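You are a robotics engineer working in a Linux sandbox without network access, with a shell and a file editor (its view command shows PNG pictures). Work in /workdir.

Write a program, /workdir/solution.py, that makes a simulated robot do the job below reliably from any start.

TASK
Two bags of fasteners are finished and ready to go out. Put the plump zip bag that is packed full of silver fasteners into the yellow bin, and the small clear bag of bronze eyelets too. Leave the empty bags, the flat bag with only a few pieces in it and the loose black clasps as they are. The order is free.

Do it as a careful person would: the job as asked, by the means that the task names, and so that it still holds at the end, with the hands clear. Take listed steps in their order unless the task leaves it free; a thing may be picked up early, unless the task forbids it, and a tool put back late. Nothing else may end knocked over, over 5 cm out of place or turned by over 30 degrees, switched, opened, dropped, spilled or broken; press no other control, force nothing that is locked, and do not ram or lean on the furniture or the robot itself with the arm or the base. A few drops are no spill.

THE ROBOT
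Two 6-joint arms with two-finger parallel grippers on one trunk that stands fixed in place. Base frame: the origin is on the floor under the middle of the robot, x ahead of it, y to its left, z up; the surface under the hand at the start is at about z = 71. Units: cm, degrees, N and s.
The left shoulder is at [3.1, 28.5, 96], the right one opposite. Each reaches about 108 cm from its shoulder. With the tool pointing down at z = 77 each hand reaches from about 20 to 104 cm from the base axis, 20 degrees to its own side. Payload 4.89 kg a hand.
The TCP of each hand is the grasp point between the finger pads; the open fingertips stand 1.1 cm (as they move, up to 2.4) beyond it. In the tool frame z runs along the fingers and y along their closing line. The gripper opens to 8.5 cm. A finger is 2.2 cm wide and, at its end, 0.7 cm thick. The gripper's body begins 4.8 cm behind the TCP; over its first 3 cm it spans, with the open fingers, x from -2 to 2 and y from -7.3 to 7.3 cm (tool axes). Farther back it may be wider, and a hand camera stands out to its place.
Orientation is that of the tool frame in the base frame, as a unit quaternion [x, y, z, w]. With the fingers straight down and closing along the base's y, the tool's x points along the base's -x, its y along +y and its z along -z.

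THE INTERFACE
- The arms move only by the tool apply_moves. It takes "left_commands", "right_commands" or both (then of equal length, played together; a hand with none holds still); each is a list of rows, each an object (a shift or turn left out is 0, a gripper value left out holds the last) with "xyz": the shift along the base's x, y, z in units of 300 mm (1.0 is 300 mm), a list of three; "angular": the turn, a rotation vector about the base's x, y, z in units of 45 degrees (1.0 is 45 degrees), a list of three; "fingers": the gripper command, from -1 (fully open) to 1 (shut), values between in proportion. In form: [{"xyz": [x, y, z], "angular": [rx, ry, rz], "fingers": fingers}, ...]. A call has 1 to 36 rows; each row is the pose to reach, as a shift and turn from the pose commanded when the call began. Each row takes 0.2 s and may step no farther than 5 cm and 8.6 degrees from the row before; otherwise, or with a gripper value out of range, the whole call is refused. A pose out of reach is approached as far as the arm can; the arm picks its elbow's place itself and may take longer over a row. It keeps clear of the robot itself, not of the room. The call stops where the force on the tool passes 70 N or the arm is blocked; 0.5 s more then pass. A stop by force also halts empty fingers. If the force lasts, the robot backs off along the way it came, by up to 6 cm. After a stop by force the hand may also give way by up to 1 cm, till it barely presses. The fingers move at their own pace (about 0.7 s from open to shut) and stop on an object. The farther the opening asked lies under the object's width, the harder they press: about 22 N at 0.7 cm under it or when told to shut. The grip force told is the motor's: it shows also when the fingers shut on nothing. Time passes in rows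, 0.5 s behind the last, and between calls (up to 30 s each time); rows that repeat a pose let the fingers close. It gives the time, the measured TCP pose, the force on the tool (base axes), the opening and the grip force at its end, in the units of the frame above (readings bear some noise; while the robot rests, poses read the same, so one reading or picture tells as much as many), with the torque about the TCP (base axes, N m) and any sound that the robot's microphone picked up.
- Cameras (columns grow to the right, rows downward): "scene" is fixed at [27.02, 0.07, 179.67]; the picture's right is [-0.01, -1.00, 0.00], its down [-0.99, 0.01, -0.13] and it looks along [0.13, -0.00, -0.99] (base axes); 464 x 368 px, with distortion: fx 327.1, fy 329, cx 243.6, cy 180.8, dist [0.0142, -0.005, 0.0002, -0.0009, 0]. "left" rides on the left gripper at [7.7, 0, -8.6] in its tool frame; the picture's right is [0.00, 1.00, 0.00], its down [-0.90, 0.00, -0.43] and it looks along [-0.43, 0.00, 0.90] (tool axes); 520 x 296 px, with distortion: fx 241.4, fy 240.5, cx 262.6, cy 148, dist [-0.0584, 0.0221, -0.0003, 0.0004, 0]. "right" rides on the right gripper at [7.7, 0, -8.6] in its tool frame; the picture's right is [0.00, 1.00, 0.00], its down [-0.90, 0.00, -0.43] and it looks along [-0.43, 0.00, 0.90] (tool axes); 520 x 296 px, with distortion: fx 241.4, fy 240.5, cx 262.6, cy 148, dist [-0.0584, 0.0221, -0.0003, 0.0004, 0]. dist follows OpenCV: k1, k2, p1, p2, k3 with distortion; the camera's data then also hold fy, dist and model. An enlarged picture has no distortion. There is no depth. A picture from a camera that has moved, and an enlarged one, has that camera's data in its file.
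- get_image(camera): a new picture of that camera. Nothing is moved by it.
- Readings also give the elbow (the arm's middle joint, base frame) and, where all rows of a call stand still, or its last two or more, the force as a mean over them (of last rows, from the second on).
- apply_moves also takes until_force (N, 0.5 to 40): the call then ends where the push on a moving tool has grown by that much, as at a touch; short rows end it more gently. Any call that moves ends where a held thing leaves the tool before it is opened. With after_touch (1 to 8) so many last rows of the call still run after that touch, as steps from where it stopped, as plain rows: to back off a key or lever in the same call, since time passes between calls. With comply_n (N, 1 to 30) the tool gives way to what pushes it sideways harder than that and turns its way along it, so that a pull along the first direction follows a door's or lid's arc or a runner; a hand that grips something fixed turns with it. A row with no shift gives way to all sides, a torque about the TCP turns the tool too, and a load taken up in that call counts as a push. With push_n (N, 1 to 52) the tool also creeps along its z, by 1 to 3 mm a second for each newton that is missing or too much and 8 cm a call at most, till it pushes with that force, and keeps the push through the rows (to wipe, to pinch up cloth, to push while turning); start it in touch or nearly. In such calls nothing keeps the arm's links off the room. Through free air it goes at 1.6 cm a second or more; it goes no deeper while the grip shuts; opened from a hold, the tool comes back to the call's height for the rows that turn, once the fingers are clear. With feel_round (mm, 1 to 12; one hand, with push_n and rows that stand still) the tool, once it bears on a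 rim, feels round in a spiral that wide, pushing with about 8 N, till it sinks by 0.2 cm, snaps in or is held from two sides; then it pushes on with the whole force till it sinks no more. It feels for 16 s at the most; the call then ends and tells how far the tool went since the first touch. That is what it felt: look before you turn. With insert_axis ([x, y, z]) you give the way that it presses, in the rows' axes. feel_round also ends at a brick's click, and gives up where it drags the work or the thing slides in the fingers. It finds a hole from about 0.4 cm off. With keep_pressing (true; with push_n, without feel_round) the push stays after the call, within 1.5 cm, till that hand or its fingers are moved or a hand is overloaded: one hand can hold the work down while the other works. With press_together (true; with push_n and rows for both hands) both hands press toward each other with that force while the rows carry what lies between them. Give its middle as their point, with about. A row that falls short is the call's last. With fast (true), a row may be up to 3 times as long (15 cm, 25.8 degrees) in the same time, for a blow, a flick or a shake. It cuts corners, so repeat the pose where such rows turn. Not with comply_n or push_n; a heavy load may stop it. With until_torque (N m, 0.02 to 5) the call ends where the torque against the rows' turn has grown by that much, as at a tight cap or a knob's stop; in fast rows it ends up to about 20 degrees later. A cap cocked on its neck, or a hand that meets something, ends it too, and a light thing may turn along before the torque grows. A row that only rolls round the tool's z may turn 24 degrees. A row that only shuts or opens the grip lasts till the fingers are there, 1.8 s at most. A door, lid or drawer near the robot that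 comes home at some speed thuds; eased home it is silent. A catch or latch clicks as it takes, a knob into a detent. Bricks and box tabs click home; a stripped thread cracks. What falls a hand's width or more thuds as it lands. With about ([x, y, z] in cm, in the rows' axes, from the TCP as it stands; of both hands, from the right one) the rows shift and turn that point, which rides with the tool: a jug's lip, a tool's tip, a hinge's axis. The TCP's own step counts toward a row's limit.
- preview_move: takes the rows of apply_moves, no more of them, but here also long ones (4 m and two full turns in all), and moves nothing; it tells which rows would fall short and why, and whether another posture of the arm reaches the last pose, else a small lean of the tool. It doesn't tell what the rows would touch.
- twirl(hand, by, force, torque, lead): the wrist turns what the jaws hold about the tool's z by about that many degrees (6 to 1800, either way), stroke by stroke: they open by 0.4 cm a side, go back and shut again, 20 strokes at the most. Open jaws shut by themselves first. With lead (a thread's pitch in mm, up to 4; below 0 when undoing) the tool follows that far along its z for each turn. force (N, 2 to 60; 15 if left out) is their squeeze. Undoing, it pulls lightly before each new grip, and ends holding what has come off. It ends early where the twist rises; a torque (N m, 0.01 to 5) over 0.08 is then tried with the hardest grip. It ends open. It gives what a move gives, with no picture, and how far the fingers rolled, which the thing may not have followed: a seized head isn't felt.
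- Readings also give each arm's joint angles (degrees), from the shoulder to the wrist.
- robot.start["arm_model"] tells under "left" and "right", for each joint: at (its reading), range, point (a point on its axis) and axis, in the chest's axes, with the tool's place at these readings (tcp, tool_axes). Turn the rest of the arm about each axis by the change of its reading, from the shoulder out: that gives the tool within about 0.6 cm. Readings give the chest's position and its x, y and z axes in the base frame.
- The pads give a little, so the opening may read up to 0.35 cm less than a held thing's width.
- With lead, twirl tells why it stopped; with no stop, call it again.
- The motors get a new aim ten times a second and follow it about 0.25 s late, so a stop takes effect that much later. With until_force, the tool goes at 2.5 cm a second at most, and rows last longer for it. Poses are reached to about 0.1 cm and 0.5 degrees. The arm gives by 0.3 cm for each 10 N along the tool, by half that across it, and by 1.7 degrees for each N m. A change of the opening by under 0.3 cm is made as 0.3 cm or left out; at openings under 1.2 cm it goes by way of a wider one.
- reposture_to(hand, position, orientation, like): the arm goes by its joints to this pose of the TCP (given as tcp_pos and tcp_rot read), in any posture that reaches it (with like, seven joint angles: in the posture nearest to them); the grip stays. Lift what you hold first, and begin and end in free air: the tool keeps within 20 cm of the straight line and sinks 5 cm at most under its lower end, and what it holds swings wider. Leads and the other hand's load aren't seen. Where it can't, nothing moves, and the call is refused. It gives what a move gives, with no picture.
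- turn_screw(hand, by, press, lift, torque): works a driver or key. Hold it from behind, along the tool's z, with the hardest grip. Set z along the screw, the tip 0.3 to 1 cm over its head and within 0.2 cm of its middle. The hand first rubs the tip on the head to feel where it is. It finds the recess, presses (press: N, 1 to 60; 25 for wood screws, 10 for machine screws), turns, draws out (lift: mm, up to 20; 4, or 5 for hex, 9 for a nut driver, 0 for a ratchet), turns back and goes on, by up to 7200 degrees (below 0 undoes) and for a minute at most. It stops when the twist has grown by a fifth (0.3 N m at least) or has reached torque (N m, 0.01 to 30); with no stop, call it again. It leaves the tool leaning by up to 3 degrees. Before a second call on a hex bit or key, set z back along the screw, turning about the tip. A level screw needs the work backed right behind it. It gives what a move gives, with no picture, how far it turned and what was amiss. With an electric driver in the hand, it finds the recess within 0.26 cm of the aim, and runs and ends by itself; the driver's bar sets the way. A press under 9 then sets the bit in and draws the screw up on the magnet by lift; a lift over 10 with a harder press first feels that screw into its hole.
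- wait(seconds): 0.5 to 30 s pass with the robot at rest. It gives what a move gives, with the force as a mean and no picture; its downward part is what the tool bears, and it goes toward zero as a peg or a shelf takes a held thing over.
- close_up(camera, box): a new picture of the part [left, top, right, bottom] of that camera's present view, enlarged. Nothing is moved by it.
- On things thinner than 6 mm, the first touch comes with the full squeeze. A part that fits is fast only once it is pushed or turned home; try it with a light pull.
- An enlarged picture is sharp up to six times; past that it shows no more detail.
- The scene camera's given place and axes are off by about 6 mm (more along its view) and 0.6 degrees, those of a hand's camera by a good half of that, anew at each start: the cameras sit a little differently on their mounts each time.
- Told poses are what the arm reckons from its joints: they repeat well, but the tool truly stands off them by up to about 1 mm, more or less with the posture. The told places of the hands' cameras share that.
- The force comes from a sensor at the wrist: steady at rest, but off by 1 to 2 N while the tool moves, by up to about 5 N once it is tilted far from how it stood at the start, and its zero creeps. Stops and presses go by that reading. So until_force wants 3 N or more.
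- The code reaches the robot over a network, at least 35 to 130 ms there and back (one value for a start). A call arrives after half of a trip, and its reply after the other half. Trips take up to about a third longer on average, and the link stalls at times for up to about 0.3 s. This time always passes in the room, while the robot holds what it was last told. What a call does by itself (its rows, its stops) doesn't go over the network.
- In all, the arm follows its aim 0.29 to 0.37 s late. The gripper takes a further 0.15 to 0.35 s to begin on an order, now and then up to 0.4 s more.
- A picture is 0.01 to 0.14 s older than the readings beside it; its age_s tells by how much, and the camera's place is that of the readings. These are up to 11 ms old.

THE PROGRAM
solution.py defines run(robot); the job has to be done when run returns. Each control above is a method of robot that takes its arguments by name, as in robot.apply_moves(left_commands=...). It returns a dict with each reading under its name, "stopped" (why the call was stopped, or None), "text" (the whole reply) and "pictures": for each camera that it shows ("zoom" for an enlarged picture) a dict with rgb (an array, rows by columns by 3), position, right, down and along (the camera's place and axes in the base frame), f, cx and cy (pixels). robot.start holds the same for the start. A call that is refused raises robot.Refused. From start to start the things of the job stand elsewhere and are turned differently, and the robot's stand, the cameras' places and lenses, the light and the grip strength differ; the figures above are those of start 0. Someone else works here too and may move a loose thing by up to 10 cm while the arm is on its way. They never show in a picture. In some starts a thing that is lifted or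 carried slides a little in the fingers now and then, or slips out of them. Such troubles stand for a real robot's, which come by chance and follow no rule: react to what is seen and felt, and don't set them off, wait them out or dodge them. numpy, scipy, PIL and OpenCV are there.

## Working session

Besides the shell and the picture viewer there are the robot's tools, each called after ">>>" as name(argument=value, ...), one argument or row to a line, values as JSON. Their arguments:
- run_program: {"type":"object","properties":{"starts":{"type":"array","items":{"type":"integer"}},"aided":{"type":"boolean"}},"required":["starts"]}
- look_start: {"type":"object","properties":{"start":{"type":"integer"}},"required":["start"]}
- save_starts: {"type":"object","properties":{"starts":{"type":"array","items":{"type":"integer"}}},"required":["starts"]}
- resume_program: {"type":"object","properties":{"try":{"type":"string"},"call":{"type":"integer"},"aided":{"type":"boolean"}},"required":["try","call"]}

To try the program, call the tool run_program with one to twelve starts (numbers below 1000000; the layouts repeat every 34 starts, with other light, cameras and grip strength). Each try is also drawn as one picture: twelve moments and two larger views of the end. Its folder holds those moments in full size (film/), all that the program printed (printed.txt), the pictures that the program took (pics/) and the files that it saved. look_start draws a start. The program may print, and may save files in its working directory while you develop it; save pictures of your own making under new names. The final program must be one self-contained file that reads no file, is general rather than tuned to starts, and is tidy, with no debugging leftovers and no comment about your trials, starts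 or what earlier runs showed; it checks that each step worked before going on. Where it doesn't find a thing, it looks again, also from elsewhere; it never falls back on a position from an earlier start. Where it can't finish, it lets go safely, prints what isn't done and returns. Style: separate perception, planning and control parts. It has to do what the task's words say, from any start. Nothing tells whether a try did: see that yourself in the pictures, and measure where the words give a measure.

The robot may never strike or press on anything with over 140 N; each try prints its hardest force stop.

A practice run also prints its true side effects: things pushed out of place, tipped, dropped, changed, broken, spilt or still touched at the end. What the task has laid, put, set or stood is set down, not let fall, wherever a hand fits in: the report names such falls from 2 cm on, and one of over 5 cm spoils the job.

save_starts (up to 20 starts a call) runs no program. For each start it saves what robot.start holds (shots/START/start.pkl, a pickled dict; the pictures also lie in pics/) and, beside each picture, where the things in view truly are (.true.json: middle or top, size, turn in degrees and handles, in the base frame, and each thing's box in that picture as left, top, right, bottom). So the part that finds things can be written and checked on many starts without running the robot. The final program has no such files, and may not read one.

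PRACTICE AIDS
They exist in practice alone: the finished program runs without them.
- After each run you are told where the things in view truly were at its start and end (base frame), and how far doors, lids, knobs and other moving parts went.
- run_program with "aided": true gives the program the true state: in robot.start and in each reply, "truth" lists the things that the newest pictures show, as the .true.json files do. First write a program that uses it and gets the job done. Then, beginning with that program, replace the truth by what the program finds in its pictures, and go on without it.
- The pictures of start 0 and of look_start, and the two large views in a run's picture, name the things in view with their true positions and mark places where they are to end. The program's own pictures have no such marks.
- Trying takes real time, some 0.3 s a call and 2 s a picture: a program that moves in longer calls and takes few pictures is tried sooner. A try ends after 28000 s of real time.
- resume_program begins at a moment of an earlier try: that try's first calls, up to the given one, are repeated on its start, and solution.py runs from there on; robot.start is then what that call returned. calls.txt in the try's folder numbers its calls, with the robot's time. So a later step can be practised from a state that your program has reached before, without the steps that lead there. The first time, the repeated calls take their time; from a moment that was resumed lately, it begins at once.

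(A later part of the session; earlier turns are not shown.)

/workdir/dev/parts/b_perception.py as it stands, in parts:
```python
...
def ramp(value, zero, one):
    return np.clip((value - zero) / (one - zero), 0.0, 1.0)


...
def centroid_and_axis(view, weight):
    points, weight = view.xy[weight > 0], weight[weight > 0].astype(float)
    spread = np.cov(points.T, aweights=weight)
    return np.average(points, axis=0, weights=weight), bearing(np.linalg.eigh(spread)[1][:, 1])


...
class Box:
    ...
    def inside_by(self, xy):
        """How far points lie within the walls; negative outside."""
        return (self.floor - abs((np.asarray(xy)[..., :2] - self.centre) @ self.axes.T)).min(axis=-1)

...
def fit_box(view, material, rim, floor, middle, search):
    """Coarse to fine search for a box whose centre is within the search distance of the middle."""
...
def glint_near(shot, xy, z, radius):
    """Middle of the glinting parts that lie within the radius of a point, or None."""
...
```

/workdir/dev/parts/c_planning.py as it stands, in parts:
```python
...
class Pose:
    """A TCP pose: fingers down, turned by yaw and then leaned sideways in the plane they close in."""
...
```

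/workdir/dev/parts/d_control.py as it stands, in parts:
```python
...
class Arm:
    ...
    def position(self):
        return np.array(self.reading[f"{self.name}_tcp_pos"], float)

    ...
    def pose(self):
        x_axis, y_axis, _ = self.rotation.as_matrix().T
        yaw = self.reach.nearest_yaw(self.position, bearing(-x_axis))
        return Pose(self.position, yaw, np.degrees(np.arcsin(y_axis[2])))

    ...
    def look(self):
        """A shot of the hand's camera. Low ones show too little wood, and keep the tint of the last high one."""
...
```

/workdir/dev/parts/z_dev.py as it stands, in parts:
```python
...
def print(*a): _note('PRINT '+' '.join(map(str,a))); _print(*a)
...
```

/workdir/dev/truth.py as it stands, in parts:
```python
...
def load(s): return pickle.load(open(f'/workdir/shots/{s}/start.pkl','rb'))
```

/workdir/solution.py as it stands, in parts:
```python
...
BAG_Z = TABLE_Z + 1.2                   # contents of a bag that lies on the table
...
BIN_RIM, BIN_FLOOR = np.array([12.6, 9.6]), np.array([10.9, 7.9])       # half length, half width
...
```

```bash
cd /workdir; cat dev/build.sh; wc -l dev/parts/*.py solution.py; cat dev/parts/a_head.py dev/parts/b_perception.py
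```

```text
#!/bin/bash
cd /workdir/dev/parts
if [ "$1" = final ]; then cat a_head.py b_perception.py c_planning.py d_control.py > /workdir/solution.py
else cat a_head.py b_perception.py c_planning.py d_control.py z_dev.py $2 > /workdir/solution.py; fi
python3 -m py_compile /workdir/solution.py && rm -rf /workdir/__pycache__
   48 dev/parts/a_head.py
  355 dev/parts/b_perception.py
  164 dev/parts/c_planning.py
  363 dev/parts/d_control.py
   18 dev/parts/y_slip.py
    7 dev/parts/y_tmp.py
   55 dev/parts/z_dev.py
  930 solution.py
 1940 total
"""Put the full bag of silver fasteners and the bag of bronze eyelets into the yellow bin.

Lengths are in cm and angles in degrees, in the robot's base frame.
"""
from dataclasses import dataclass
from functools import cached_property
from itertools import combinations

import cv2
import numpy as np
from scipy.spatial.transform import Rotation

SNAPS, EYELETS = "bag of silver fasteners", "bag of bronze eyelets"

TABLE_Z = 71.0
BAG_Z = TABLE_Z + 1.2                   # contents of a bag that lies on the table
RIM_Z = TABLE_Z + 8.0                   # rim of the bin and of the clasp tub
BIN_RIM, BIN_FLOOR = np.array([12.6, 9.6]), np.array([10.9, 7.9])       # half length, half width
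TUB_RIM, TUB_FLOOR = np.array([8.65, 5.95]), np.array([7.0, 4.3])
WORKSPACE = np.array([[5.0, -95.0], [105.0, 75.0]])


def heading(angle):
    return np.array([np.cos(np.radians(angle)), np.sin(np.radians(angle))])


def bearing(vector):
    return np.degrees(np.arctan2(vector[1], vector[0]))


def wrap(angle, period=360.0):
    return (angle + period / 2) % period - period / 2


def distance(a, b):
    return float(np.linalg.norm(np.asarray(a)[:2] - np.asarray(b)[:2]))


def at_height(xy, z):
    xy = np.asarray(xy, float)[..., :2]
    return np.concatenate([xy, np.full(xy.shape[:-1] + (1,), z)], axis=-1)


def fingertip_reach(gap):
    """How far the fingertips stand beyond the TCP; they swing forward as they close."""
    return np.sqrt(5.715 ** 2 - (gap / 2 - 0.49) ** 2) - 3.22


# ----------------------------------------------------------------------------- perception

PX_PER_CM = 6


def blur(field, sigma):
    return cv2.GaussianBlur(field.astype(np.float32), (0, 0), sigma)


def disc(radius):
    n = int(round(radius * PX_PER_CM))
    return cv2.getStructuringElement(cv2.MORPH_ELLIPSE, (2 * n + 1, 2 * n + 1))


def morph(mask, operation, radius):
    return cv2.morphologyEx(mask.astype(np.uint8), operation, disc(radius)) > 0


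def local_mean(field, radius, inner=0.0):
    """Mean over a disc, or over a ring, round each cell."""
    kernel = disc(radius).astype(np.float32)
    if inner:
        hole = disc(inner)
        kernel -= np.pad(hole, (len(kernel) - len(hole)) // 2)
    return cv2.filter2D(field.astype(np.float32), -1, kernel / kernel.sum(), borderType=cv2.BORDER_CONSTANT)


def ramp(value, zero, one):
    return np.clip((value - zero) / (one - zero), 0.0, 1.0)


def log_colour(rgb):
    """Red over green, green over blue and brightness, as logarithms: shade leaves the first two alone."""
    r, g, b = np.moveaxis(np.log(rgb + 3.0), -1, 0)
    return r - g, g - b, g


def project(picture, points):
    """Pixel columns and rows of points, and whether they fall inside the picture."""
    offset = np.asarray(points, float) - picture["position"]
    depth = offset @ picture["along"]
    x, y = (offset @ picture[axis] / np.maximum(depth, 0.1) for axis in ("right", "down"))
    k1, k2, p1, p2, k3 = picture.get("dist", np.zeros(5))
    r2 = np.minimum(x * x + y * y, 3.0)
    gain = 1 + r2 * (k1 + r2 * (k2 + r2 * k3))
    u = picture["cx"] + picture["f"] * (x * gain + 2 * p1 * x * y + p2 * (r2 + 2 * x * x))
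    v = picture["cy"] + picture.get("fy", picture["f"]) * (y * gain + p1 * (r2 + 2 * y * y) + 2 * p2 * x * y)
    rows, columns = picture["rgb"].shape[:2]
    return u, v, (depth > 1) & (u >= 0) & (u <= columns - 1) & (v >= 0) & (v <= rows - 1)


def gripper_mask(picture, position, rotation, gap):
    """The pixels of a hand camera's picture that its own fingers cover."""
    tip, inner = fingertip_reach(gap), gap / 2 - 0.15
    pad = [(1.3, inner, tip + 0.2), (1.3, inner + 1.2, tip + 0.2), (1.3, inner, tip - 5), (1.3, inner + 2, tip - 5)]
    links = [(2, inner, tip - 3.8), (2, inner + 2.2, tip - 3.8), (2, inner + 3.2, tip - 5.5), (2, 7.5, -6), (2, 0, -6)]
    mask = np.zeros(picture["rgb"].shape[:2], np.uint8)
    for part in (pad, links):
        for side in (-1, 1):
            corners = [(face * x, side * y, z) for x, y, z in part for face in (-1, 1)]
            u, v, _ = project(picture, position + rotation.apply(corners))
            cv2.fillConvexPoly(mask, cv2.convexHull(np.int32(np.c_[u, v])), 1)
    return mask


class Shot:
    """A picture, with enlarged parts of it, white-balanced by the wood of the table or by a known tint."""

    def __init__(self, picture, enlarged=(), covered=None, tint=None):
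        self.picture, self.enlarged, self.covered = picture, list(enlarged), covered
        self.position = np.asarray(picture["position"], float)
        red, yellow, light = log_colour(blur(picture["rgb"], 1.5))
        lit = (light > np.log(25)) & (picture["rgb"].max(axis=2) < 245)
        wood = lit & (red > 0.28) & (yellow > 0.25) & (yellow - 1.5 * red < 0.35)
        self.cast = np.array([0.0, 0.0, np.median(light)])
        if wood.sum() > 500:
            self.cast[[0, 2]] = np.median(red[wood]) - 0.42, np.median(light[wood])
        grey = lit & (abs(red - self.cast[0]) < 0.08) & (abs(yellow - 0.1) < 0.25) & (light > self.cast[2] - 0.2)
        if grey.sum() > 500:
            self.cast[1] = np.median(yellow[grey])
        if tint is not None:
            self.cast[:2] = tint

    def sample(self, points):
        """Colours that a grid of points has in the pictures, and which of the points are in view."""
        rgb, seen = np.zeros(points.shape, np.float32), np.zeros(points.shape[:2], bool)
        reach = np.linalg.norm(points.mean(axis=(0, 1)) - self.position)
        for picture in [self.picture] + self.enlarged:
            u, v, inside = project(picture, points)
            u, v = u.astype(np.float32), v.astype(np.float32)
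            smooth = blur(picture["rgb"], max(0.3, 0.4 * picture["f"] / reach / PX_PER_CM))
            if self.covered is not None:
                inside &= cv2.remap(self.covered, u, v, cv2.INTER_NEAREST) == 0
            rgb[inside] = cv2.remap(smooth, u, v, cv2.INTER_LINEAR)[inside]
            seen |= inside
        return rgb, seen


class TopView:
    """A shot redrawn on a level plane, as if seen from straight above."""

    def __init__(self, shot, corners, z):
        self.shot, self.origin, self.z = shot, np.asarray(corners[0], float), z
        rows, columns = np.round((corners[1] - self.origin) * PX_PER_CM).astype(int)
        self.xy = self.origin + np.dstack(np.mgrid[:rows, :columns]) / PX_PER_CM
        self.rgb, self.seen = shot.sample(at_height(self.xy, z))
        red, yellow, _ = log_colour(self.smoothed(self.rgb, 0.12))
        self.red, self.yellow = red - shot.cast[0], yellow - shot.cast[1]
        self.light = np.log(self.rgb[..., 1] / np.exp(shot.cast[2]) + 0.25)
        self.gold = self.yellow - 1.5 * self.red
        self.plastic = self.seen & (self.gold > 0.5) & (self.yellow > 0.75)
        self.wood = self.seen & (self.red > 0.24) & (self.yellow > 0.1) & ~self.plastic

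    @classmethod
    def around(cls, shot, centre, half, z):
        return cls(shot, np.asarray(centre)[:2] + [[-half], [half]], z)

    def smoothed(self, field, sigma):
        seen = self.seen if field.ndim == 2 else np.dstack([self.seen] * 3)
        return blur(field * seen, sigma * PX_PER_CM) / np.maximum(blur(seen, sigma * PX_PER_CM), 1e-3)

    def lookup(self, field, xy):
        cell = np.round((np.asarray(xy)[..., :2] - self.origin) * PX_PER_CM).astype(int)
        cell = np.clip(cell, 0, np.array(field.shape[:2]) - 1)
        return field[cell[..., 0], cell[..., 1]]

    def near(self, xy, radius):
        return np.linalg.norm(self.xy - np.asarray(xy)[:2], axis=-1) < radius

    def peak(self, score):
        cell = np.unravel_index(np.argmax(score), score.shape)
        return self.xy[cell], float(score[cell])

    @cached_property
    def sparkle(self):
        """Fine texture that runs in all directions, as heaped metal parts have it and edges have not."""
        light = self.smoothed(self.light, 0.1)
        inside = morph(self.seen, cv2.MORPH_ERODE, 0.3)
        dx, dy = (g * inside * PX_PER_CM for g in np.gradient(light))
        xx, xy, yy = (blur(g, 0.5 * PX_PER_CM) for g in (dx * dx, dx * dy, dy * dy))
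        return np.sqrt(np.maximum((xx + yy) / 2 - np.hypot((xx - yy) / 2, xy), 0))

    @cached_property
    def bulky(self):
        """Whatever is not bare table and is wider than a bag."""
        return morph(morph(~self.wood, cv2.MORPH_CLOSE, 0.4), cv2.MORPH_OPEN, 4.0)

    @cached_property
    def table(self):
        """The table top: the convex hull of the larger stretches of wood."""
        _, labels, stats, _ = cv2.connectedComponentsWithStats(np.uint8(morph(self.wood, cv2.MORPH_OPEN, 1.0)))
        areas = np.r_[0, stats[1:, cv2.CC_STAT_AREA]]
        cells = np.argwhere(areas[labels] > 0.1 * areas.max())
        mask = np.zeros(self.wood.shape, np.uint8)
        if len(cells):
            cv2.fillConvexPoly(mask, cv2.convexHull(np.int32(cells[:, ::-1])), 1)
        return mask > 0


@dataclass
class Clump:
    """The contents of a bag that lies on the table."""
    xy: np.ndarray
    axis: float
    glint: float


def find_clumps(view):
    """Small heaps of glinting parts, all of one pale metal, that are not the edge of some container."""
    sparkle = view.sparkle * (view.seen & view.table & ~morph(view.bulky & view.seen, cv2.MORPH_DILATE, 1.2))
    crowding = local_mean(view.bulky & view.seen, 5.0)
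    clumps = []
    for _ in range(20):
        xy, strength = view.peak(local_mean(sparkle, 1.8))
        if strength < 0.25:
            break
        metal = view.near(xy, 4.5) & (sparkle > 0.5 * strength) & ~view.wood & ~view.plastic
        sparkle[view.near(xy, 5.0)] = 0
        glint = strength * metal.sum() / PX_PER_CM ** 2
        if glint < 3.0 or view.lookup(crowding, xy) > 0.25:
            continue
        red, yellow, light = (field[metal] for field in (view.red, view.yellow, view.light))
        mottle = np.hypot(*(np.ptp(np.percentile(colour, [12, 88])) for colour in (red, yellow)))
        if mottle < 0.33 and -0.12 < np.median(yellow) < 0.33 and -0.25 < np.median(light) < 0.8:
            clumps.append(Clump(*centroid_and_axis(view, metal), glint))
    return clumps


def centroid_and_axis(view, weight):
    points, weight = view.xy[weight > 0], weight[weight > 0].astype(float)
    spread = np.cov(points.T, aweights=weight)
    return np.average(points, axis=0, weights=weight), bearing(np.linalg.eigh(spread)[1][:, 1])


@dataclass
class Box:
    """An open container that stands on the table."""
    centre: np.ndarray
    yaw: float
    rim: np.ndarray
    floor: np.ndarray
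    quality: float = 0.0

    @property
    def axes(self):
        return np.array([heading(self.yaw), heading(self.yaw + 90)])

    def inside_by(self, xy):
        """How far points lie within the walls; negative outside."""
        return (self.floor - abs((np.asarray(xy)[..., :2] - self.centre) @ self.axes.T)).min(axis=-1)

    def covers(self, camera, point):
        """Whether the line of sight to a point passes through the box's opening."""
        crossing = camera + (point - camera) * (camera[2] - RIM_Z) / (camera[2] - point[2])
        return (abs(self.axes @ (crossing[:2] - self.centre)) < self.rim + 0.5).all()

    def nearest_corner(self, xy):
        """The rim's corner next to a point, and the outward direction of its diagonal."""
        signs = np.where(self.axes @ (xy[:2] - self.centre) < 0, -1, 1)
        return self.centre + (signs * self.rim) @ self.axes, bearing(signs @ self.axes)


def outline_score(view, material, rim, floor, poses, step):
    """For poses (x, y, yaw) of a box: how much of its silhouette has the material just inside and none outside."""
    camera = view.shot.position
    shrink = (camera[2] - RIM_Z) / (camera[2] - TABLE_Z)
    centre, axes = poses[:, :2], [heading(poses[:, 2]).T, heading(poses[:, 2] + 90).T]
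    fits = []
    for k in (0, 1):
        along = np.linspace(-1, 1, 2 * int(rim[1 - k])) * (rim[1 - k] - 1.5)
        for outward in (axes[k], -axes[k]):
            foot = shrink * (floor[k] + 0.2) + (1 - shrink) * ((camera[:2] - centre) * outward).sum(axis=1)
            middle = centre + outward * np.maximum(rim[k], foot)[:, None]
            edge = middle[:, None] + along[None, :, None] * axes[1 - k][:, None]
            inner, outer = edge - step * outward[:, None], edge + step * outward[:, None]
            fit = view.lookup(material, inner) - view.lookup(material, outer) - 0.5 * view.lookup(view.wood, inner)
            fits.append(fit * view.lookup(view.seen, inner) * view.lookup(view.seen, outer))
    return np.hstack(fits).mean(axis=1)


def fit_box(view, material, rim, floor, middle, search):
    """Coarse to fine search for a box whose centre is within the search distance of the middle."""
    poses = np.mgrid[-search:search + 1:1.5, -search:search + 1:1.5, 0:180:6].reshape(3, -1).T + [*middle, 0]
    for step in (1.5, 1.0, 0.6, 0.5):
        scores = outline_score(view, view.smoothed(material, step / 2) * view.seen, rim, floor, poses, step)
        best = poses[np.argsort(-scores)[:4]]
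        poses = (best[:, None] + np.mgrid[-2:3, -2:3, -2:3].reshape(3, -1).T * [1, 1, 4] * step / 4).reshape(-1, 3)
    return Box(best[0, :2], best[0, 2], rim, floor, float(scores.max())) if scores.max() > 0.13 else None


def find_bin(shot):
    view = TopView(shot, WORKSPACE, RIM_Z)
    middle, share = view.peak(local_mean(view.plastic, 8.0))
    if share < 0.2:
        return None
    view = TopView.around(shot, middle, 30.0, RIM_Z)
    return fit_box(view, ramp(np.minimum(view.gold - 0.5, view.yellow - 0.75), -0.15, 0.15), BIN_RIM, BIN_FLOOR, middle, 12)


def find_tub(view):
    """The tub is known by a glinting black heap with white, and not the tray's blue, round it."""
    grey = view.seen & (abs(view.red) < 0.15) & (view.yellow > -0.16) & (view.yellow < 0.3)
    white = grey & (view.light > 0.45)
    black = view.seen & ~view.wood & ~view.plastic & (view.light < -0.25)
    blue = view.seen & (view.yellow < -0.13) & (view.light > 0.45)
    score = np.minimum.reduce([local_mean(black, 4.0) / 0.5, local_mean(view.sparkle, 4.0) / 0.6,
                               (local_mean(white, 8.5, 4.5) - local_mean(blue, 8.5, 4.5)) / 0.25])
    middle, strength = view.peak(score * view.table)
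    return fit_box(view, ramp(view.red, 0.3, 0.1), TUB_RIM, TUB_FLOOR, middle, 6) if strength > 0.5 else None


def find_eyelets_in_tub(view, tub, least=0.062):
    """Middle of the patch that is more golden than the grey of the tub and its clasps."""
    region = view.seen & (tub.inside_by(view.xy) > -5)
    grey = region & (view.red < 0.15) & (abs(view.yellow) < 0.35) & (view.light > -0.3)
    if grey.sum() < 30 * PX_PER_CM ** 2:
        return None
    rgb = view.smoothed(view.rgb, 0.1)
    r, g, b = np.moveaxis(rgb / np.median(rgb[grey] / rgb[grey][:, 1:2], axis=0), -1, 0)
    brass = np.clip((g - b - 1.2 * abs(r - g)) / np.exp(view.shot.cast[2]), 0, 0.3) * (region & (view.red < 0.3))
    brass *= view.sparkle > 0.2
    xy, strength = view.peak(local_mean(brass, 2.2))
    if strength < least:
        return None
    for _ in range(3):
        weight = ramp(brass, 0.4 * strength, 1.0 * strength) * view.near(xy, 4.0)
        xy = centroid_and_axis(view, weight)[0]
    return xy


@dataclass
class Sighting:
    """The contents of a bag, and the tub if the bag lies on that."""
    position: np.ndarray
    axis: float = 0.0
    tub: Box = None


def find_bag(bag, shot, bin_, near=None):
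    """A bag that is not in the bin yet: anywhere on the table, or in the neighbourhood of a point."""
    corners = WORKSPACE if near is None else near[:2] + [[-30.0], [30.0]]
    view = TopView(shot, corners, RIM_Z)
    tub = find_tub(view)
    if bag == EYELETS and tub and (xy := find_eyelets_in_tub(view, tub)) is not None:
        return Sighting(at_height(xy, RIM_Z), tub=tub)
    for clump in sorted(find_clumps(TopView(shot, corners, BAG_Z)), key=lambda c: -c.glint):
        position = at_height(clump.xy, BAG_Z)
        boxed = any(box.covers(shot.position, position) for box in (bin_, tub) if box)
        if not boxed and (near is None or distance(position, near) < 14):
            return Sighting(position, clump.axis)
    return None


def mean_axis(angles):
    return bearing(heading(2 * np.array(angles)).sum(axis=1)) / 2


def combine(sightings, shots):
    """One sighting from those of several shots taken round the bag: where their lines of sight meet."""
    rays = [(s.position - shot.position) / np.linalg.norm(s.position - shot.position) for s, shot in zip(sightings, shots)]
    across = [np.eye(3) - np.outer(ray, ray) for ray in rays]
    point = np.linalg.solve(sum(across), sum(a @ shot.position for a, shot in zip(across, shots)))
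    if max(np.linalg.norm(a @ (point - shot.position)) for a, shot in zip(across, shots)) > 1.2:
        return None
    tubs = [s.tub for s in sightings if s.tub is not None]
    tub = None
    if tubs:
        tub = Box(np.mean([t.centre for t in tubs], axis=0), mean_axis([t.yaw for t in tubs]), TUB_RIM, TUB_FLOOR)
    return Sighting(point, mean_axis([s.axis for s in sightings]), tub)


def glint_near(shot, xy, z, radius):
    """Middle of the glinting parts that lie within the radius of a point, or None."""
    view = TopView.around(shot, xy, radius + 5.0, z)
    sparkle = view.sparkle * view.seen
    middle, strength = view.peak(local_mean(sparkle, 1.8) * view.near(xy, radius))
    if strength < 0.2:
        return None
    return centroid_and_axis(view, (sparkle > 0.6 * strength) & view.near(middle, 4.5))[0]




def eyelets_near(shot, sighting):
    """Whether the eyelets still lie where they were seen. The hand shades them, so a faint gleam will do."""
    view = TopView.around(shot, sighting.position, 12.0, RIM_Z + 0.5)
    middle = find_eyelets_in_tub(view, sighting.tub, least=0.02)
    return middle is not None and distance(middle, sighting.position) < 4.0


def bin_floor_near(shot, xy):
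    """Whether the ground round a point has the bin's yellow rather than the wood's brown."""
    view = TopView.around(shot, xy, 6.0, TABLE_Z + 0.4)
    gold = view.gold[view.seen & (view.yellow > 0.3)]
    return gold.size > 0 and np.median(gold) > 0.22
```

```bash
cd /workdir; cat dev/parts/c_planning.py
```

```text
# ------------------------------------------------------------------------------- planning

CARRY_Z = TABLE_Z + 17.5                # a held bag clears everything on the table
LOOK_Z = TABLE_Z + 26.0
SHOULDER_PLATE_X = 17.0                 # front edge of the plate that carries the arms, about level with the bin's rim
TABLE_GRASP_GAP, TUB_GRASP_GAP, RELEASE_GAP, OPEN_GAP = 7.2, 8.0, 5.5, 8.5
TUB_GRASP_TILT = 27.0

# Boxes (x from, x to, half y) that the open hand fills at heights over the table, in the tool's axes.
HAND_OUTLINE = {0.5: [(-1.1, 1.1, 4.4)], 4.5: [(-2.0, 2.0, 6.8)], 8.0: [(-3.5, 3.5, 7.0), (0.0, 10.5, 3.0)]}
# Boxes that a held bag and the fingers that let it go fill inside the bin.
RELEASE_OUTLINE = [(-5.5, 5.5, 2.8), (-2.0, 2.0, 6.5)]


@dataclass
class Pose:
    """A TCP pose: fingers down, turned by yaw and then leaned sideways in the plane they close in."""
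    position: np.ndarray
    yaw: float
    tilt: float = 0.0

    @property
    def rotation(self):
        return Rotation.from_euler("ZX", [self.yaw, self.tilt], degrees=True) * Rotation.from_quat([0, 1, 0, 0])

    def at(self, z):
        return Pose(at_height(self.position, z), self.yaw, self.tilt)


@dataclass
class Reach:
    """The ring round its base in which an arm can point its fingers down."""
    base: np.ndarray
    side: int
    NEAR, FAR, WRIST_OFFSET, WRIST_RANGE = 36.0, 90.0, 13.5, 150.0

    def radius(self, xy):
        return np.linalg.norm(np.asarray(xy)[..., :2] - self.base, axis=-1)

    def strain(self, xy):
        """Zero in the comfortable part of the ring, growing toward its borders and beyond."""
        radius = self.radius(xy)
        return np.maximum(radius - (self.FAR - 6), 0) + np.maximum(self.NEAR + 2 - radius, 0)

    def neutral_yaw(self, xy):
        lean = np.degrees(np.arcsin(min(1.0, self.WRIST_OFFSET / self.radius(xy))))
        return bearing(xy[:2] - self.base) + self.side * lean

    def nearest_yaw(self, xy, yaw, period=360.0):
        neutral = self.neutral_yaw(xy)
        return neutral + wrap(yaw - neutral, period)

    def yaws(self, xy, step):
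        return self.neutral_yaw(xy) + np.arange(-self.WRIST_RANGE, self.WRIST_RANGE + 1, step)

    def viewpoint(self, xy, z):
        radius = self.radius(xy)
        return at_height(self.base + (xy[:2] - self.base) * np.clip(radius, self.NEAR, self.FAR - 5) / radius, z)

    def parking(self):
        """Out of the scene camera's view, and out of the other arm's way to the bin."""
        position = at_height(self.base + 48.0 * heading(120.0 if self.side > 0 else -90.0), TABLE_Z + 34.0)
        return Pose(position, self.neutral_yaw(position))


def outline(boxes, xy, yaw):
    """Points spread over boxes of the tool's frame, for a hand at xy."""
    local = np.vstack([np.mgrid[back:front:7j, -half:half:7j].reshape(2, -1).T for back, front, half in boxes])
    return np.asarray(xy)[..., None, :2] + local @ np.array([-heading(yaw), heading(yaw + 90)])


def signed_distance(free):
    inside, outside = (cv2.distanceTransform(np.uint8(mask), cv2.DIST_L2, 5) for mask in (free, ~free))
    return np.clip((inside - outside) / PX_PER_CM, -50, 50)


def room_round_bag(shots, xy, height):
    """Distance from obstacles at a height over the table. A place is free if any shot sees the table through it."""
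    free = False
    for shot in shots:
        view = TopView.around(shot, xy, 18.0, TABLE_Z + height)
        foreign = ~view.wood & (view.plastic | (view.smoothed(view.light, 0.4) < -0.25) | ~view.near(xy, 6.5))
        free = free | (view.seen & ~view.bulky & ~morph(foreign, cv2.MORPH_OPEN, 0.4 if height < 1 else 1.0))
    return view, signed_distance(free)


def plan_table_grasp(sighting, shots, reach, failed_yaws):
    """Straight down on the contents: across the bag if there is room, else turned clear of its neighbours."""
    xy = sighting.position[:2]
    rooms = {height: room_round_bag(shots, xy, height) for height in HAND_OUTLINE}

    def merit(yaw):
        clearance = min(view.lookup(room, outline(HAND_OUTLINE[height], xy, yaw)).min()
                        for height, (view, room) in rooms.items())
        askew = abs(wrap(yaw - sighting.axis, 180)) / 90
        failures = sum(abs(wrap(yaw - failed, 180)) < 25 for failed in failed_yaws)
        return min(clearance, 2.0) - 0.8 * askew - failures - 0.001 * abs(yaw - reach.neutral_yaw(xy))

    support = TABLE_Z if sighting.position[2] < BAG_Z + 2.0 else sighting.position[2] - (BAG_Z - TABLE_Z)
    return Pose(at_height(xy, support + fingertip_reach(0) + 0.07), max(reach.yaws(xy, 5), key=merit))


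def plan_tub_grasp(sighting, reach):
    """Along the diagonal of the tub's corner, leaned so that the inner finger gets under the bag and the outer one
    passes over the rim. Closing upright would shove the bag off the rim and down among the clasps."""
    corner, outward = sighting.tub.nearest_corner(sighting.position)
    inset = np.clip((corner - sighting.position[:2]) @ heading(outward) - 0.5, 3.2, 4.5)
    fingertips = at_height(corner - inset * heading(outward), RIM_Z - 0.5)
    yaw = reach.nearest_yaw(fingertips, outward - 90, 180)
    tilt = TUB_GRASP_TILT if abs(wrap(yaw + 90 - outward)) < 90 else -TUB_GRASP_TILT
    return Pose(fingertips - Pose(fingertips, yaw, tilt).rotation.apply([0, 0, fingertip_reach(0)]), yaw, tilt)


def plan_lift(sighting, grasp):
    """From the tub the way leads out sideways first: a bag that fell back in would throw clasps out."""
    poses = [grasp.at(grasp.position[2] + 2.5)]
    if sighting.tub is not None:
        outward = sighting.tub.nearest_corner(sighting.position)[1]
        poses.append(Pose(poses[0].position + at_height(7.5 * heading(outward), 1.5), grasp.yaw, grasp.tilt))
    return poses + [Pose(at_height(poses[-1].position, CARRY_Z), grasp.yaw)]


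def release_clearance(bin_, xy, yaw):
    points = outline(RELEASE_OUTLINE, xy, yaw)
    return np.minimum(bin_.inside_by(points), points[..., 0] - SHOULDER_PLATE_X).min(axis=-1)


def plan_releases(bin_, taken, reach, present):
    """Poses over the bin, best first: clear of the walls and the plate, beside other bags, close to the present pose."""
    grid = bin_.centre + np.mgrid[-12:12.1:0.5, -12:12.1:0.5].reshape(2, -1).T
    grid = grid[bin_.inside_by(grid) > 2]
    apart = np.min([np.linalg.norm(grid - xy, axis=1) for xy in taken or [bin_.centre]], axis=0)
    travel = np.linalg.norm(grid - present.position[:2], axis=1)
    general = 0.25 * np.minimum(apart, 6.0 if taken else 3.0) - 0.1 * reach.strain(grid) - 0.02 * travel
    options = []
    for turn in range(0, 360, 15):
        yaw = reach.nearest_yaw(bin_.centre, bin_.yaw + turn)
        clearance = release_clearance(bin_, grid, yaw)
        merit = np.minimum(clearance, 1.5) + general - 0.002 * abs(yaw - present.yaw)
        free = (clearance > -1) & (abs(yaw - reach.neutral_yaw(bin_.centre)) < reach.WRIST_RANGE)
        while free.any():
            best = np.argmax(np.where(free, merit, -np.inf))
            options.append((merit[best], Pose(at_height(grid[best], CARRY_Z), yaw)))
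            free &= np.linalg.norm(grid - grid[best], axis=1) > 3.0
    return [pose for _, pose in sorted(options, key=lambda option: -option[0])]


def plan_route(view, start, goal, reach):
    """A point to go by, so that a bag which slips on the way lands on bare table."""
    hazard = local_mean(~view.wood & ~view.plastic, 6.0)
    vias = np.vstack([(start[:2] + goal[:2]) / 2, view.xy[::3 * PX_PER_CM, ::3 * PX_PER_CM].reshape(-1, 2)])
    cost = 5 * reach.strain(vias)
    for end in (start[:2], goal[:2]):
        path = vias[:, None] + np.linspace(0, 1, 30)[:, None] * (end - vias)[:, None]
        cost += np.linalg.norm(end - vias, axis=1) * (1 + 6 * view.lookup(hazard, path).mean(axis=1))
    return vias[np.argmin(cost)]


def plan_spare_spot(view, reaches):
    """The barest spot of the table that the arms reach."""
    bare = morph(view.wood, cv2.MORPH_CLOSE, 0.4) & view.table
    return view.peak(signed_distance(bare) - sum(reach.strain(view.xy) for reach in reaches))[0]
```

```bash
cd /workdir; cat dev/parts/d_control.py; cat dev/parts/z_dev.py
```

```text
# -------------------------------------------------------------------------------- control

ROW_STEP, ROW_TURN, ROWS_PER_CALL = 4.5, 7.5, 24
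TOUCH_FORCE = 4.0
HELD_GAP, THICK_GAP = 0.055, 1.0        # shut on a bag and nothing else, the opening lies between these
ATTEMPTS = 7


class Setback(Exception):
    """A step did not work out."""


class Slip(Setback):
    def __init__(self):
        super().__init__("the bag slipped out of the fingers")


class Arm:
    def __init__(self, robot, name):
        self.robot, self.name, self.reading = robot, name, robot.start
        shoulder = np.array(robot.start["arm_model"][name]["point"][0]) @ np.array(robot.start["chest axes"])
        self.reach = Reach((shoulder + robot.start["chest position"])[:2], 1 if name == "left" else -1)
        self.shut = False
        self.tint = None

    @property
    def position(self):
        return np.array(self.reading[f"{self.name}_tcp_pos"], float)

    @property
    def rotation(self):
        return Rotation.from_quat(self.reading[f"{self.name}_tcp_rot"])

    @property
    def gap(self):
        return self.reading[f"{self.name}_finger_gap"]

    @property
    def holding(self):
        return self.shut and self.gap > HELD_GAP

    @property
    def pose(self):
        x_axis, y_axis, _ = self.rotation.as_matrix().T
        yaw = self.reach.nearest_yaw(self.position, bearing(-x_axis))
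        return Pose(self.position, yaw, np.degrees(np.arcsin(y_axis[2])))

    def rows(self, poses):
        return [{"xyz": ((pose.position - self.position) / 30).tolist(),
                 "angular": ((pose.rotation * self.rotation.inv()).as_rotvec(degrees=True) / 45).tolist()}
                for pose in poses]

    def apply(self, rows, **options):
        self.reading = self.robot.apply_moves(**{f"{self.name}_commands": rows}, **options)
        return self.reading["stopped"]

    def path(self, goal, step, round_base):
        """Poses from here to the goal, in a straight line or swinging round the arm's base."""
        start, base = self.pose, self.reach.base
        length = np.linalg.norm(goal.position - start.position)
        angles = [bearing(pose.position[:2] - base) for pose in (start, goal)]
        radii = [self.reach.radius(pose.position) for pose in (start, goal)]
        if round_base:
            length = np.linalg.norm([np.radians(angles[1] - angles[0]) * max(radii), radii[1] - radii[0],
                                     goal.position[2] - start.position[2]])
        turn = np.hypot(goal.yaw - start.yaw, goal.tilt - start.tilt)
        count = int(np.ceil(max(length / step, turn / ROW_TURN, 1)))
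        poses = []
        for t in np.arange(1, count + 1) / count:
            position = start.position + t * (goal.position - start.position)
            if round_base:
                position[:2] = base + np.interp(t, [0, 1], radii) * heading(np.interp(t, [0, 1], angles))
            poses.append(Pose(position, start.yaw + t * (goal.yaw - start.yaw), start.tilt + t * (goal.tilt - start.tilt)))
        return poses

    def move(self, goal, step=ROW_STEP, round_base=False, touch=None):
        """Go to a pose. Given a touch force, stop on meeting something and tell whether that happened."""
        while True:
            poses = self.path(goal, step, round_base)
            held, part = self.holding, poses[:ROWS_PER_CALL]
            stopped = self.apply(self.rows(part), **({"until_force": touch} if touch else {}))
            if "left the tool" in str(stopped) or (held and not self.holding):
                raise Slip()
            if stopped and touch:
                return True
            if stopped or np.linalg.norm(self.position - part[-1].position) > 2.5:
                raise Setback(f"the {self.name} arm fell short ({stopped or 'out of reach'})")
            if len(part) == len(poses):
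                return False

    def can_reach(self, goal):
        poses = self.path(goal.at(self.position[2]), np.inf, False)
        rows = self.rows([poses[len(poses) // 2], poses[-1], goal])
        return "fall short" not in self.robot.preview_move(**{f"{self.name}_commands": rows})["text"]

    def set_gap(self, *gaps):
        """Take the fingers through the openings, with a pause at each."""
        for _ in range(3):
            if not self.apply([{"fingers": 1 - 2 * gap / OPEN_GAP} for gap in gaps for _ in range(5)]):
                break
            gaps = [gap for gap in gaps[:-1] if gap < self.gap] + [gaps[-1]]
        self.shut = gaps[-1] == 0

    def rise(self, z):
        if self.position[2] < z - 0.5:
            self.move(self.pose.at(z), step=2.5)

    def travel(self, goal):
        self.rise(CARRY_Z)
        self.move(goal, round_base=True)

    def park(self):
        if distance(self.position, self.reach.parking().position) > 3:
            self.travel(self.reach.parking())

    def look(self):
        """A shot of the hand's camera. Low ones show too little wood, and keep the tint of the last high one."""
        self.reading = {**self.reading, **self.robot.get_image(camera=self.name)}
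        picture = self.reading["pictures"][self.name]
        shot = Shot(picture, covered=gripper_mask(picture, self.position, self.rotation, self.gap),
                    tint=self.tint if self.position[2] < LOOK_Z - 2 else None)
        self.tint = shot.cast[:2]
        return shot


class Job:
    def __init__(self, robot):
        self.robot = robot
        self.arms = [Arm(robot, "right"), Arm(robot, "left")]
        self.overview = None            # the table as the scene camera last saw it
        self.bin = None
        self.placed = {}                # bag -> where it lies in the bin
        self.failed_yaws = []

    # Looking

    def survey(self):
        for arm in self.arms:
            arm.park()
        picture = self.robot.get_image(camera="scene")["pictures"]["scene"]
        height, width = picture["rgb"].shape[:2]
        boxes = [[width * i // 3, height * j // 3, width * (i + 1) // 3, height * (j + 1) // 3]
                 for i in range(3) for j in range(3)]
        shot = Shot(picture, [self.robot.close_up(camera="scene", box=box)["pictures"]["zoom"] for box in boxes])
        self.overview = TopView(shot, WORKSPACE, BAG_Z)
        return shot

    def shots_of_table(self):
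        """The scene camera's shot, and then, for as long as more are wanted, the hands' from all over the table."""
        yield self.survey()
        for arm in self.arms:
            for xy in np.mgrid[30:75:22, -55:30:40].reshape(2, -1).T:
                if min(self.arms, key=lambda a: a.reach.radius(xy)) is arm:
                    arm.travel(Pose(arm.reach.viewpoint(xy, LOOK_Z + 8), 0.0))
                    yield arm.look()
            arm.park()

    def search(self, bag):
        sighting, bin_ = None, None
        for shot in self.shots_of_table():
            bin_ = bin_ or find_bin(shot)
            sighting = sighting or find_bag(bag, shot, bin_)
            if sighting and bin_:
                self.bin = bin_
                return sighting
        raise Setback("the bag was not found" if bin_ else "the bin was not found")

    def inspect(self, arm, bag, sighting):
        """Look at the bag from three sides, which also cancels the error of the camera's mount."""
        position = arm.reach.viewpoint(sighting.position, LOOK_Z)
        shots = []
        for turn in (-120, 0, 120):
            arm.travel(Pose(position, arm.reach.neutral_yaw(position) + turn))
            shots.append(arm.look())
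        pairs = [(found, shot) for shot in shots if (found := find_bag(bag, shot, self.bin, sighting.position))]
        for count in (3, 2):
            for chosen in combinations(pairs[::-1], count):
                if agreed := combine(*zip(*chosen)):
                    return agreed, shots
        raise Setback("the bag is no longer where it was seen")

    # Picking

    def choose_arm(self, sighting):
        able = [arm for arm in self.arms if arm.reach.radius(sighting.position) < Reach.FAR]
        if not able:
            raise Setback("the bag is out of reach")
        chosen = min(able, key=lambda arm: arm.reach.strain(sighting.position) + 3 * arm.reach.strain(self.bin.centre))
        for arm in self.arms:
            if arm is not chosen:
                arm.park()
        return chosen

    def grip_on_table(self, arm, sighting, shots):
        grasp = plan_table_grasp(sighting, shots, arm.reach, self.failed_yaws)
        arm.set_gap(TABLE_GRASP_GAP)
        arm.move(Pose(arm.reach.viewpoint(grasp.position, CARRY_Z), grasp.yaw))
        arm.move(grasp.at(CARRY_Z - 3))
        touched = arm.move(grasp, step=0.5, touch=TOUCH_FORCE)
        middle = glint_near(arm.look(), grasp.position, grasp.position[2] - 1.3, 3.0)
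        if middle is None or distance(middle, grasp.position) > 2.0:
            raise Setback("the bag is not between the fingers")
        self.failed_yaws.append(grasp.yaw)
        if touched and arm.position[2] > grasp.position[2] + 1.0:
            raise Setback("the hand met something on its way down")
        if touched:
            arm.move(grasp.at(arm.position[2] + 0.3))
        arm.set_gap(0.0)

    def grip_on_tub(self, arm, sighting):
        grasp = plan_tub_grasp(sighting, arm.reach)
        arm.set_gap(TUB_GRASP_GAP)
        arm.move(grasp.at(grasp.position[2] + 10))
        arm.move(grasp.at(grasp.position[2] + 5), step=2.0)
        touched = arm.move(grasp, step=0.4, touch=TOUCH_FORCE)
        if touched and arm.position[2] > grasp.position[2] + 0.7:
            raise Setback("the hand met something on its way down")
        if not eyelets_near(arm.look(), sighting):
            raise Setback("the bag is not between the fingers")
        arm.set_gap(7.0, 6.3, 5.6, 5.0, 4.0, 3.0, 0.0)      # in steps, so that the clasps settle instead of jamming

    def pick(self, bag):
        sighting = self.search(bag)
        arm = self.choose_arm(sighting)
        arm.set_gap(OPEN_GAP)
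        sighting, shots = self.inspect(arm, bag, sighting)
        if sighting.tub is None:
            self.grip_on_table(arm, sighting, shots)
        else:
            self.grip_on_tub(arm, sighting)
        if not HELD_GAP < arm.gap < THICK_GAP:
            reason = "the fingers closed on " + ("more than the bag" if arm.holding else "nothing")
            arm.set_gap(RELEASE_GAP)
            raise Setback(reason)
        for pose in plan_lift(sighting, arm.pose):
            arm.move(pose, step=1.5)
        self.failed_yaws.clear()
        return arm

    # Placing

    def carry(self, arm, goal):
        arm.rise(CARRY_Z)
        if distance(arm.position, goal.position) > 12:
            via = plan_route(self.overview, arm.position, goal.position, arm.reach)
            arm.move(Pose(at_height(via, CARRY_Z), (arm.pose.yaw + goal.yaw) / 2), step=3.0)
        arm.move(goal, step=3.0)

    def choose_release(self, arm):
        poses = plan_releases(self.bin, list(self.placed.values()), arm.reach, arm.pose)
        return next((pose for pose in poses[:40] if arm.can_reach(pose.at(TABLE_Z + 3))), None)

    def lower(self, arm):
        """Lower the bag till it is borne; False if it meets something well above the ground."""
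        pose = arm.pose
        touched = arm.move(pose.at(TABLE_Z + 5.5), step=0.5, touch=3.0)
        if touched and arm.position[2] > TABLE_Z + 6.5:
            return False
        if touched or arm.move(pose.at(TABLE_Z + 2.9), step=0.2, touch=3.0):
            arm.move(pose.at(arm.position[2] + 0.15))
        return True

    def let_go(self, arm):
        arm.set_gap(RELEASE_GAP)
        arm.move(arm.pose.at(arm.position[2] + 5), step=1.0)
        arm.rise(LOOK_Z - 3)

    def put_aside(self, arm):
        """Set the bag down on bare table, where either arm can take it up again."""
        spot = plan_spare_spot(self.overview, [a.reach for a in self.arms])
        self.attempt(self.carry, arm, Pose(at_height(spot, CARRY_Z), arm.reach.nearest_yaw(spot, arm.pose.yaw, 180)))
        self.lower(arm)
        self.let_go(arm)

    def hover_over_bin(self, arm):
        """Look at the bin anew after each move, till the hand stands over the place to let go."""
        arm.rise(CARRY_Z)
        for moves in range(ATTEMPTS):
            release = self.choose_release(arm)
            if release is None:
                self.put_aside(arm)
                raise Setback("this arm cannot reach into the bin")
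            settled = distance(release.position, arm.position) < 1.5 and abs(release.yaw - arm.pose.yaw) < 20
            self.carry(arm, release)
            if moves and settled:
                return
            self.bin = find_bin(arm.look()) or self.bin
        raise Setback("the hand found no steady place over the bin")

    def lower_into_bin(self, arm):
        """The bin may be moved while the hand goes down: in doubt, rise and see whether it was."""
        doubted = None
        for _ in range(ATTEMPTS):
            self.hover_over_bin(arm)
            unmoved = doubted is not None and distance(doubted, self.bin.centre) < 1.5
            if self.lower(arm):
                if unmoved or bin_floor_near(arm.look(), arm.position):
                    return
                doubted = self.bin.centre
        raise Setback("the bag could not be lowered into the bin")

    def confirm(self, arm, bag):
        """Check that the bag lies in the bin, under the hand."""
        shot = arm.look()
        self.bin = find_bin(shot) or self.bin
        middle = glint_near(shot, arm.position, BAG_Z + 0.4, 7.0)
        if middle is None or self.bin.inside_by(middle) < 0:
            raise Setback("the bag does not lie in the bin")
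        self.placed[bag] = middle

    def place(self, arm, bag):
        try:
            self.lower_into_bin(arm)
        except Slip:
            if self.bin.inside_by(arm.position) < -4:
                raise
            print(f"The {bag} slipped out over the bin.")
        self.let_go(arm)
        self.confirm(arm, bag)

    # The whole job

    def holder(self):
        return next((arm for arm in self.arms if arm.holding), None)

    def deliver(self, bag):
        self.place(self.holder() or self.pick(bag), bag)

    def review(self):
        """Strike off a bag that is still to be seen outside the bin."""
        shot = self.survey()
        self.bin = find_bin(shot) or self.bin
        for bag in self.placed:
            if find_bag(bag, shot, self.bin):
                del self.placed[bag]
                break

    def attempt(self, step, *arguments):
        try:
            step(*arguments)
            return True
        except (Setback, self.robot.Refused) as setback:
            print(f"Setback: {setback}")
            return False

    def run(self):
        attempts = {SNAPS: ATTEMPTS, EYELETS: ATTEMPTS}
        while due := [bag for bag in attempts if attempts[bag] and bag not in self.placed]:
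            bag = due[0]
            attempts[bag] -= 1
            self.attempt(self.deliver, bag)
            if not attempts[bag] and self.holder():
                self.attempt(self.put_aside, self.holder())
            if len(self.placed) == len(attempts):
                self.attempt(self.review)
        for arm in self.arms:
            self.attempt(arm.park)
        for bag in attempts:
            print(f"The {bag} is in the bin." if bag in self.placed else f"Not done: the {bag} is not in the bin.")


def run(robot):
    Job(robot).run()


# ---- dev logging only
import pickle as _pk, traceback as _tb
_LOG=[]; _PICS=[]
def _note(s): _LOG.append(s)
def _fmt(x):
    if isinstance(x,np.ndarray): return str(np.round(x,1).tolist())
    if isinstance(x,(float,np.floating)): return '%.2f'%x
    if hasattr(x,'__dataclass_fields__'): return type(x).__name__+'('+' '.join(_fmt(getattr(x,k)) for k in x.__dataclass_fields__ if k not in('rim','floor'))+')'
    if isinstance(x,list): return '['+' '.join(_fmt(v) for v in x[:2])+']'
    return str(x)
def _wrap(name):
    f=globals()[name]
    def g(*a,**k):
        r=f(*a,**k); _note(f'   {name} -> {_fmt(r)}'); return r
    globals()[name]=g
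for _n in 'find_bag find_bin combine glint_near plan_table_grasp plan_tub_grasp plan_releases plan_route plan_spare_spot bin_floor_near eyelets_near'.split():
    if _n in globals(): _wrap(_n)
_print=print
def print(*a): _note('PRINT '+' '.join(map(str,a))); _print(*a)
class _Spy:
    def __init__(s,r): s.r=r; s.start=r.start; s.Refused=r.Refused; s.last=r.start; s.n=0; s.seen={}
    def __getattr__(s,name):
        def call(**k):
            q=getattr(s.r,name)(**k); s.n+=1
            tr=''
            for o in q.get('truth',[]) or []:
                if o['name'] in('filled snap bag','bronze eyelet bag','dispatch bin','clasp tub','navy thread cone') and name!='close_up':
                    c=np.array(o.get('centre',o.get('top')))
                    if o['name']=='dispatch bin': c[2]=0
                    if np.linalg.norm(c-s.seen.get(o['name'],0))>0.3: tr+=f" <{o['name'].split()[-2]} {c.tolist()} {o.get('yaw','')}>"; s.seen[o['name']]=c
            if name in('apply_moves','wait'):
                s.last=q; h='left' if 'left_commands' in k else 'right'
                snd=' '.join(l for l in q['text'].split('\n') if 'sound' in l or 'heard' in l)
                _note(f"{s.n} t{q['clock']:.0f} {h[0]} {np.round(q[h+'_tcp_pos'],1).tolist()} F{q[h+'_force']} g{q[h+'_finger_gap']} {str(q['stopped'] or '')[-90:]}{snd}{tr}"+(' TEXT '+q['text'][:260].replace('\n',' ') if 'short' in q['text'] else ''))
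            elif name=='preview_move':
                if 'short' in q['text']: _note(f"{s.n} preview {q['text'][:110]}")
            else:
                c=k['camera']; p=dict(q['pictures'][c if name=='get_image' else 'zoom'])
                p.update(cam=c,tag='tile' if name=='close_up' else 'scene' if c=='scene' else 'hand',n=s.n,truth=q.get('truth',[]))
                if c!='scene': p.update(tcp=s.last[c+'_tcp_pos'],rot=s.last[c+'_tcp_rot'],gap=s.last[c+'_finger_gap'])
                _PICS.append(p)
                if name=='get_image': _note(f"{s.n} pic {c}{tr}")
            return q
        return call
_run=run
def run(robot):
    spy=_Spy(robot)
    try: _run(spy)
    except Exception: _note(_tb.format_exc()); raise
    finally:
        try: spy.get_image(camera='scene')
        except Exception: pass
        open('log.txt','w').write('\n'.join(_LOG)+'\n'); _pk.dump(_PICS,open('shots.pkl','wb'))
```

```bash
cd /workdir/dev/parts && python3 - <<'EOF'
import re
def sub(path, old, new):
    s=open(path).read()
    assert s.count(old)==1,(path,old,s.count(old))
    open(path,'w').write(s.replace(old,new))
sub('d_control.py',"            if self.bin.inside_by(arm.position) < -4:\n","            if arm.holding or self.bin.inside_by(arm.position) < -4:\n")
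sub('d_control.py',"            step(*arguments)\n            return True\n","            step(*arguments)\n")
sub('d_control.py',"            print(f\"Setback: {setback}\")\n            return False\n","            print(f\"Setback: {setback}\")\n")
sub('b_perception.py',"def glint_near(shot, xy, z, radius):","def glint_near(shot, xy, z, radius, least):")
sub('b_perception.py',"    if strength < 0.2:\n        return None\n    return centroid_and_axis(view, (sparkle","    if strength < least:\n        return None\n    return centroid_and_axis(view, (sparkle")
sub('b_perception.py',"[0]\n\n\n\n\ndef eyelets_near","[0]\n\n\ndef eyelets_near")
sub('d_control.py',"glint_near(arm.look(), grasp.position, grasp.position[2] - 1.3, 3.0)","glint_near(arm.look(), grasp.position, grasp.position[2] - 1.3, radius=3.0, least=0.25)")
sub('d_control.py',"glint_near(shot, arm.position, BAG_Z + 0.4, 7.0)","glint_near(shot, arm.position, BAG_Z + 0.4, radius=7.0, least=0.15)")
sub('b_perception.py',"    return fit_box(view, ramp(np.minimum(view.gold - 0.5, view.yellow - 0.75), -0.15, 0.15), BIN_RIM, BIN_FLOOR, middle, 12)\n",
"    plastic = ramp(np.minimum(view.gold - 0.5, view.yellow - 0.75), -0.15, 0.15)\n    return fit_box(view, plastic, BIN_RIM, BIN_FLOOR, middle, 12)\n")
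sub('b_perception.py',"""    rays = [(s.position - shot.position) / np.linalg.norm(s.position - shot.position) for s, shot in zip(sightings, shots)]
    across = [np.eye(3) - np.outer(ray, ray) for ray in rays]
""","""    rays = [sighting.position - shot.position for sighting, shot in zip(sightings, shots)]
    across = [np.eye(3) - np.outer(ray, ray) / (ray @ ray) for ray in rays]
""")
sub('c_planning.py','"""Poses over the bin, best first: clear of the walls and the plate, beside other bags, close to the present pose."""','"""Poses over the bin, best first: clear of the walls and the plate, beside other bags, near the present pose."""')
sub('d_control.py',"""            poses.append(Pose(position, start.yaw + t * (goal.yaw - start.yaw), start.tilt + t * (goal.tilt - start.tilt)))
""","""            yaw, tilt = start.yaw + t * (goal.yaw - start.yaw), start.tilt + t * (goal.tilt - start.tilt)
            poses.append(Pose(position, yaw, tilt))
""")
EOF
cd /workdir && dev/build.sh final && awk 'length>120{print FILENAME": "FNR": "length}' solution.py
python3 - <<'EOF'
import ast,re
src=open('/workdir/solution.py').read()
t=ast.parse(src)
names=set()
for n in ast.walk(t):
    if isinstance(n,(ast.FunctionDef,ast.ClassDef)): names.add(n.name)
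    if isinstance(n,ast.Name) and isinstance(n.ctx,ast.Store): names.add(n.id)
    if isinstance(n,ast.Attribute) and isinstance(n.ctx,ast.Store): names.add(n.attr)
    if isinstance(n,ast.arg): names.add(n.arg)
    if isinstance(n,ast.alias): names.add(n.asname or n.name)
for n in sorted(names):
    if len(re.findall(r'\b'+n+r'\b',src))<2: print('once:',n)
EOF
grep -n quality solution.py
python3 - <<'EOF'
import json,glob
zs=[]
for f in sorted(glob.glob('/workdir/shots/*/pics/000_scene.true.json')):
    d=json.load(open(f))
    d=d if isinstance(d,list) else d.get('things',d)
    for o in d:
        if o['name']=='dispatch bin': zs.append((o.get('centre',o.get('top'))[2]))
print(len(zs),min(zs),max(zs))
EOF
```

```text
once: quality
250:    quality: float = 0.0
50 71.3 75.0
```

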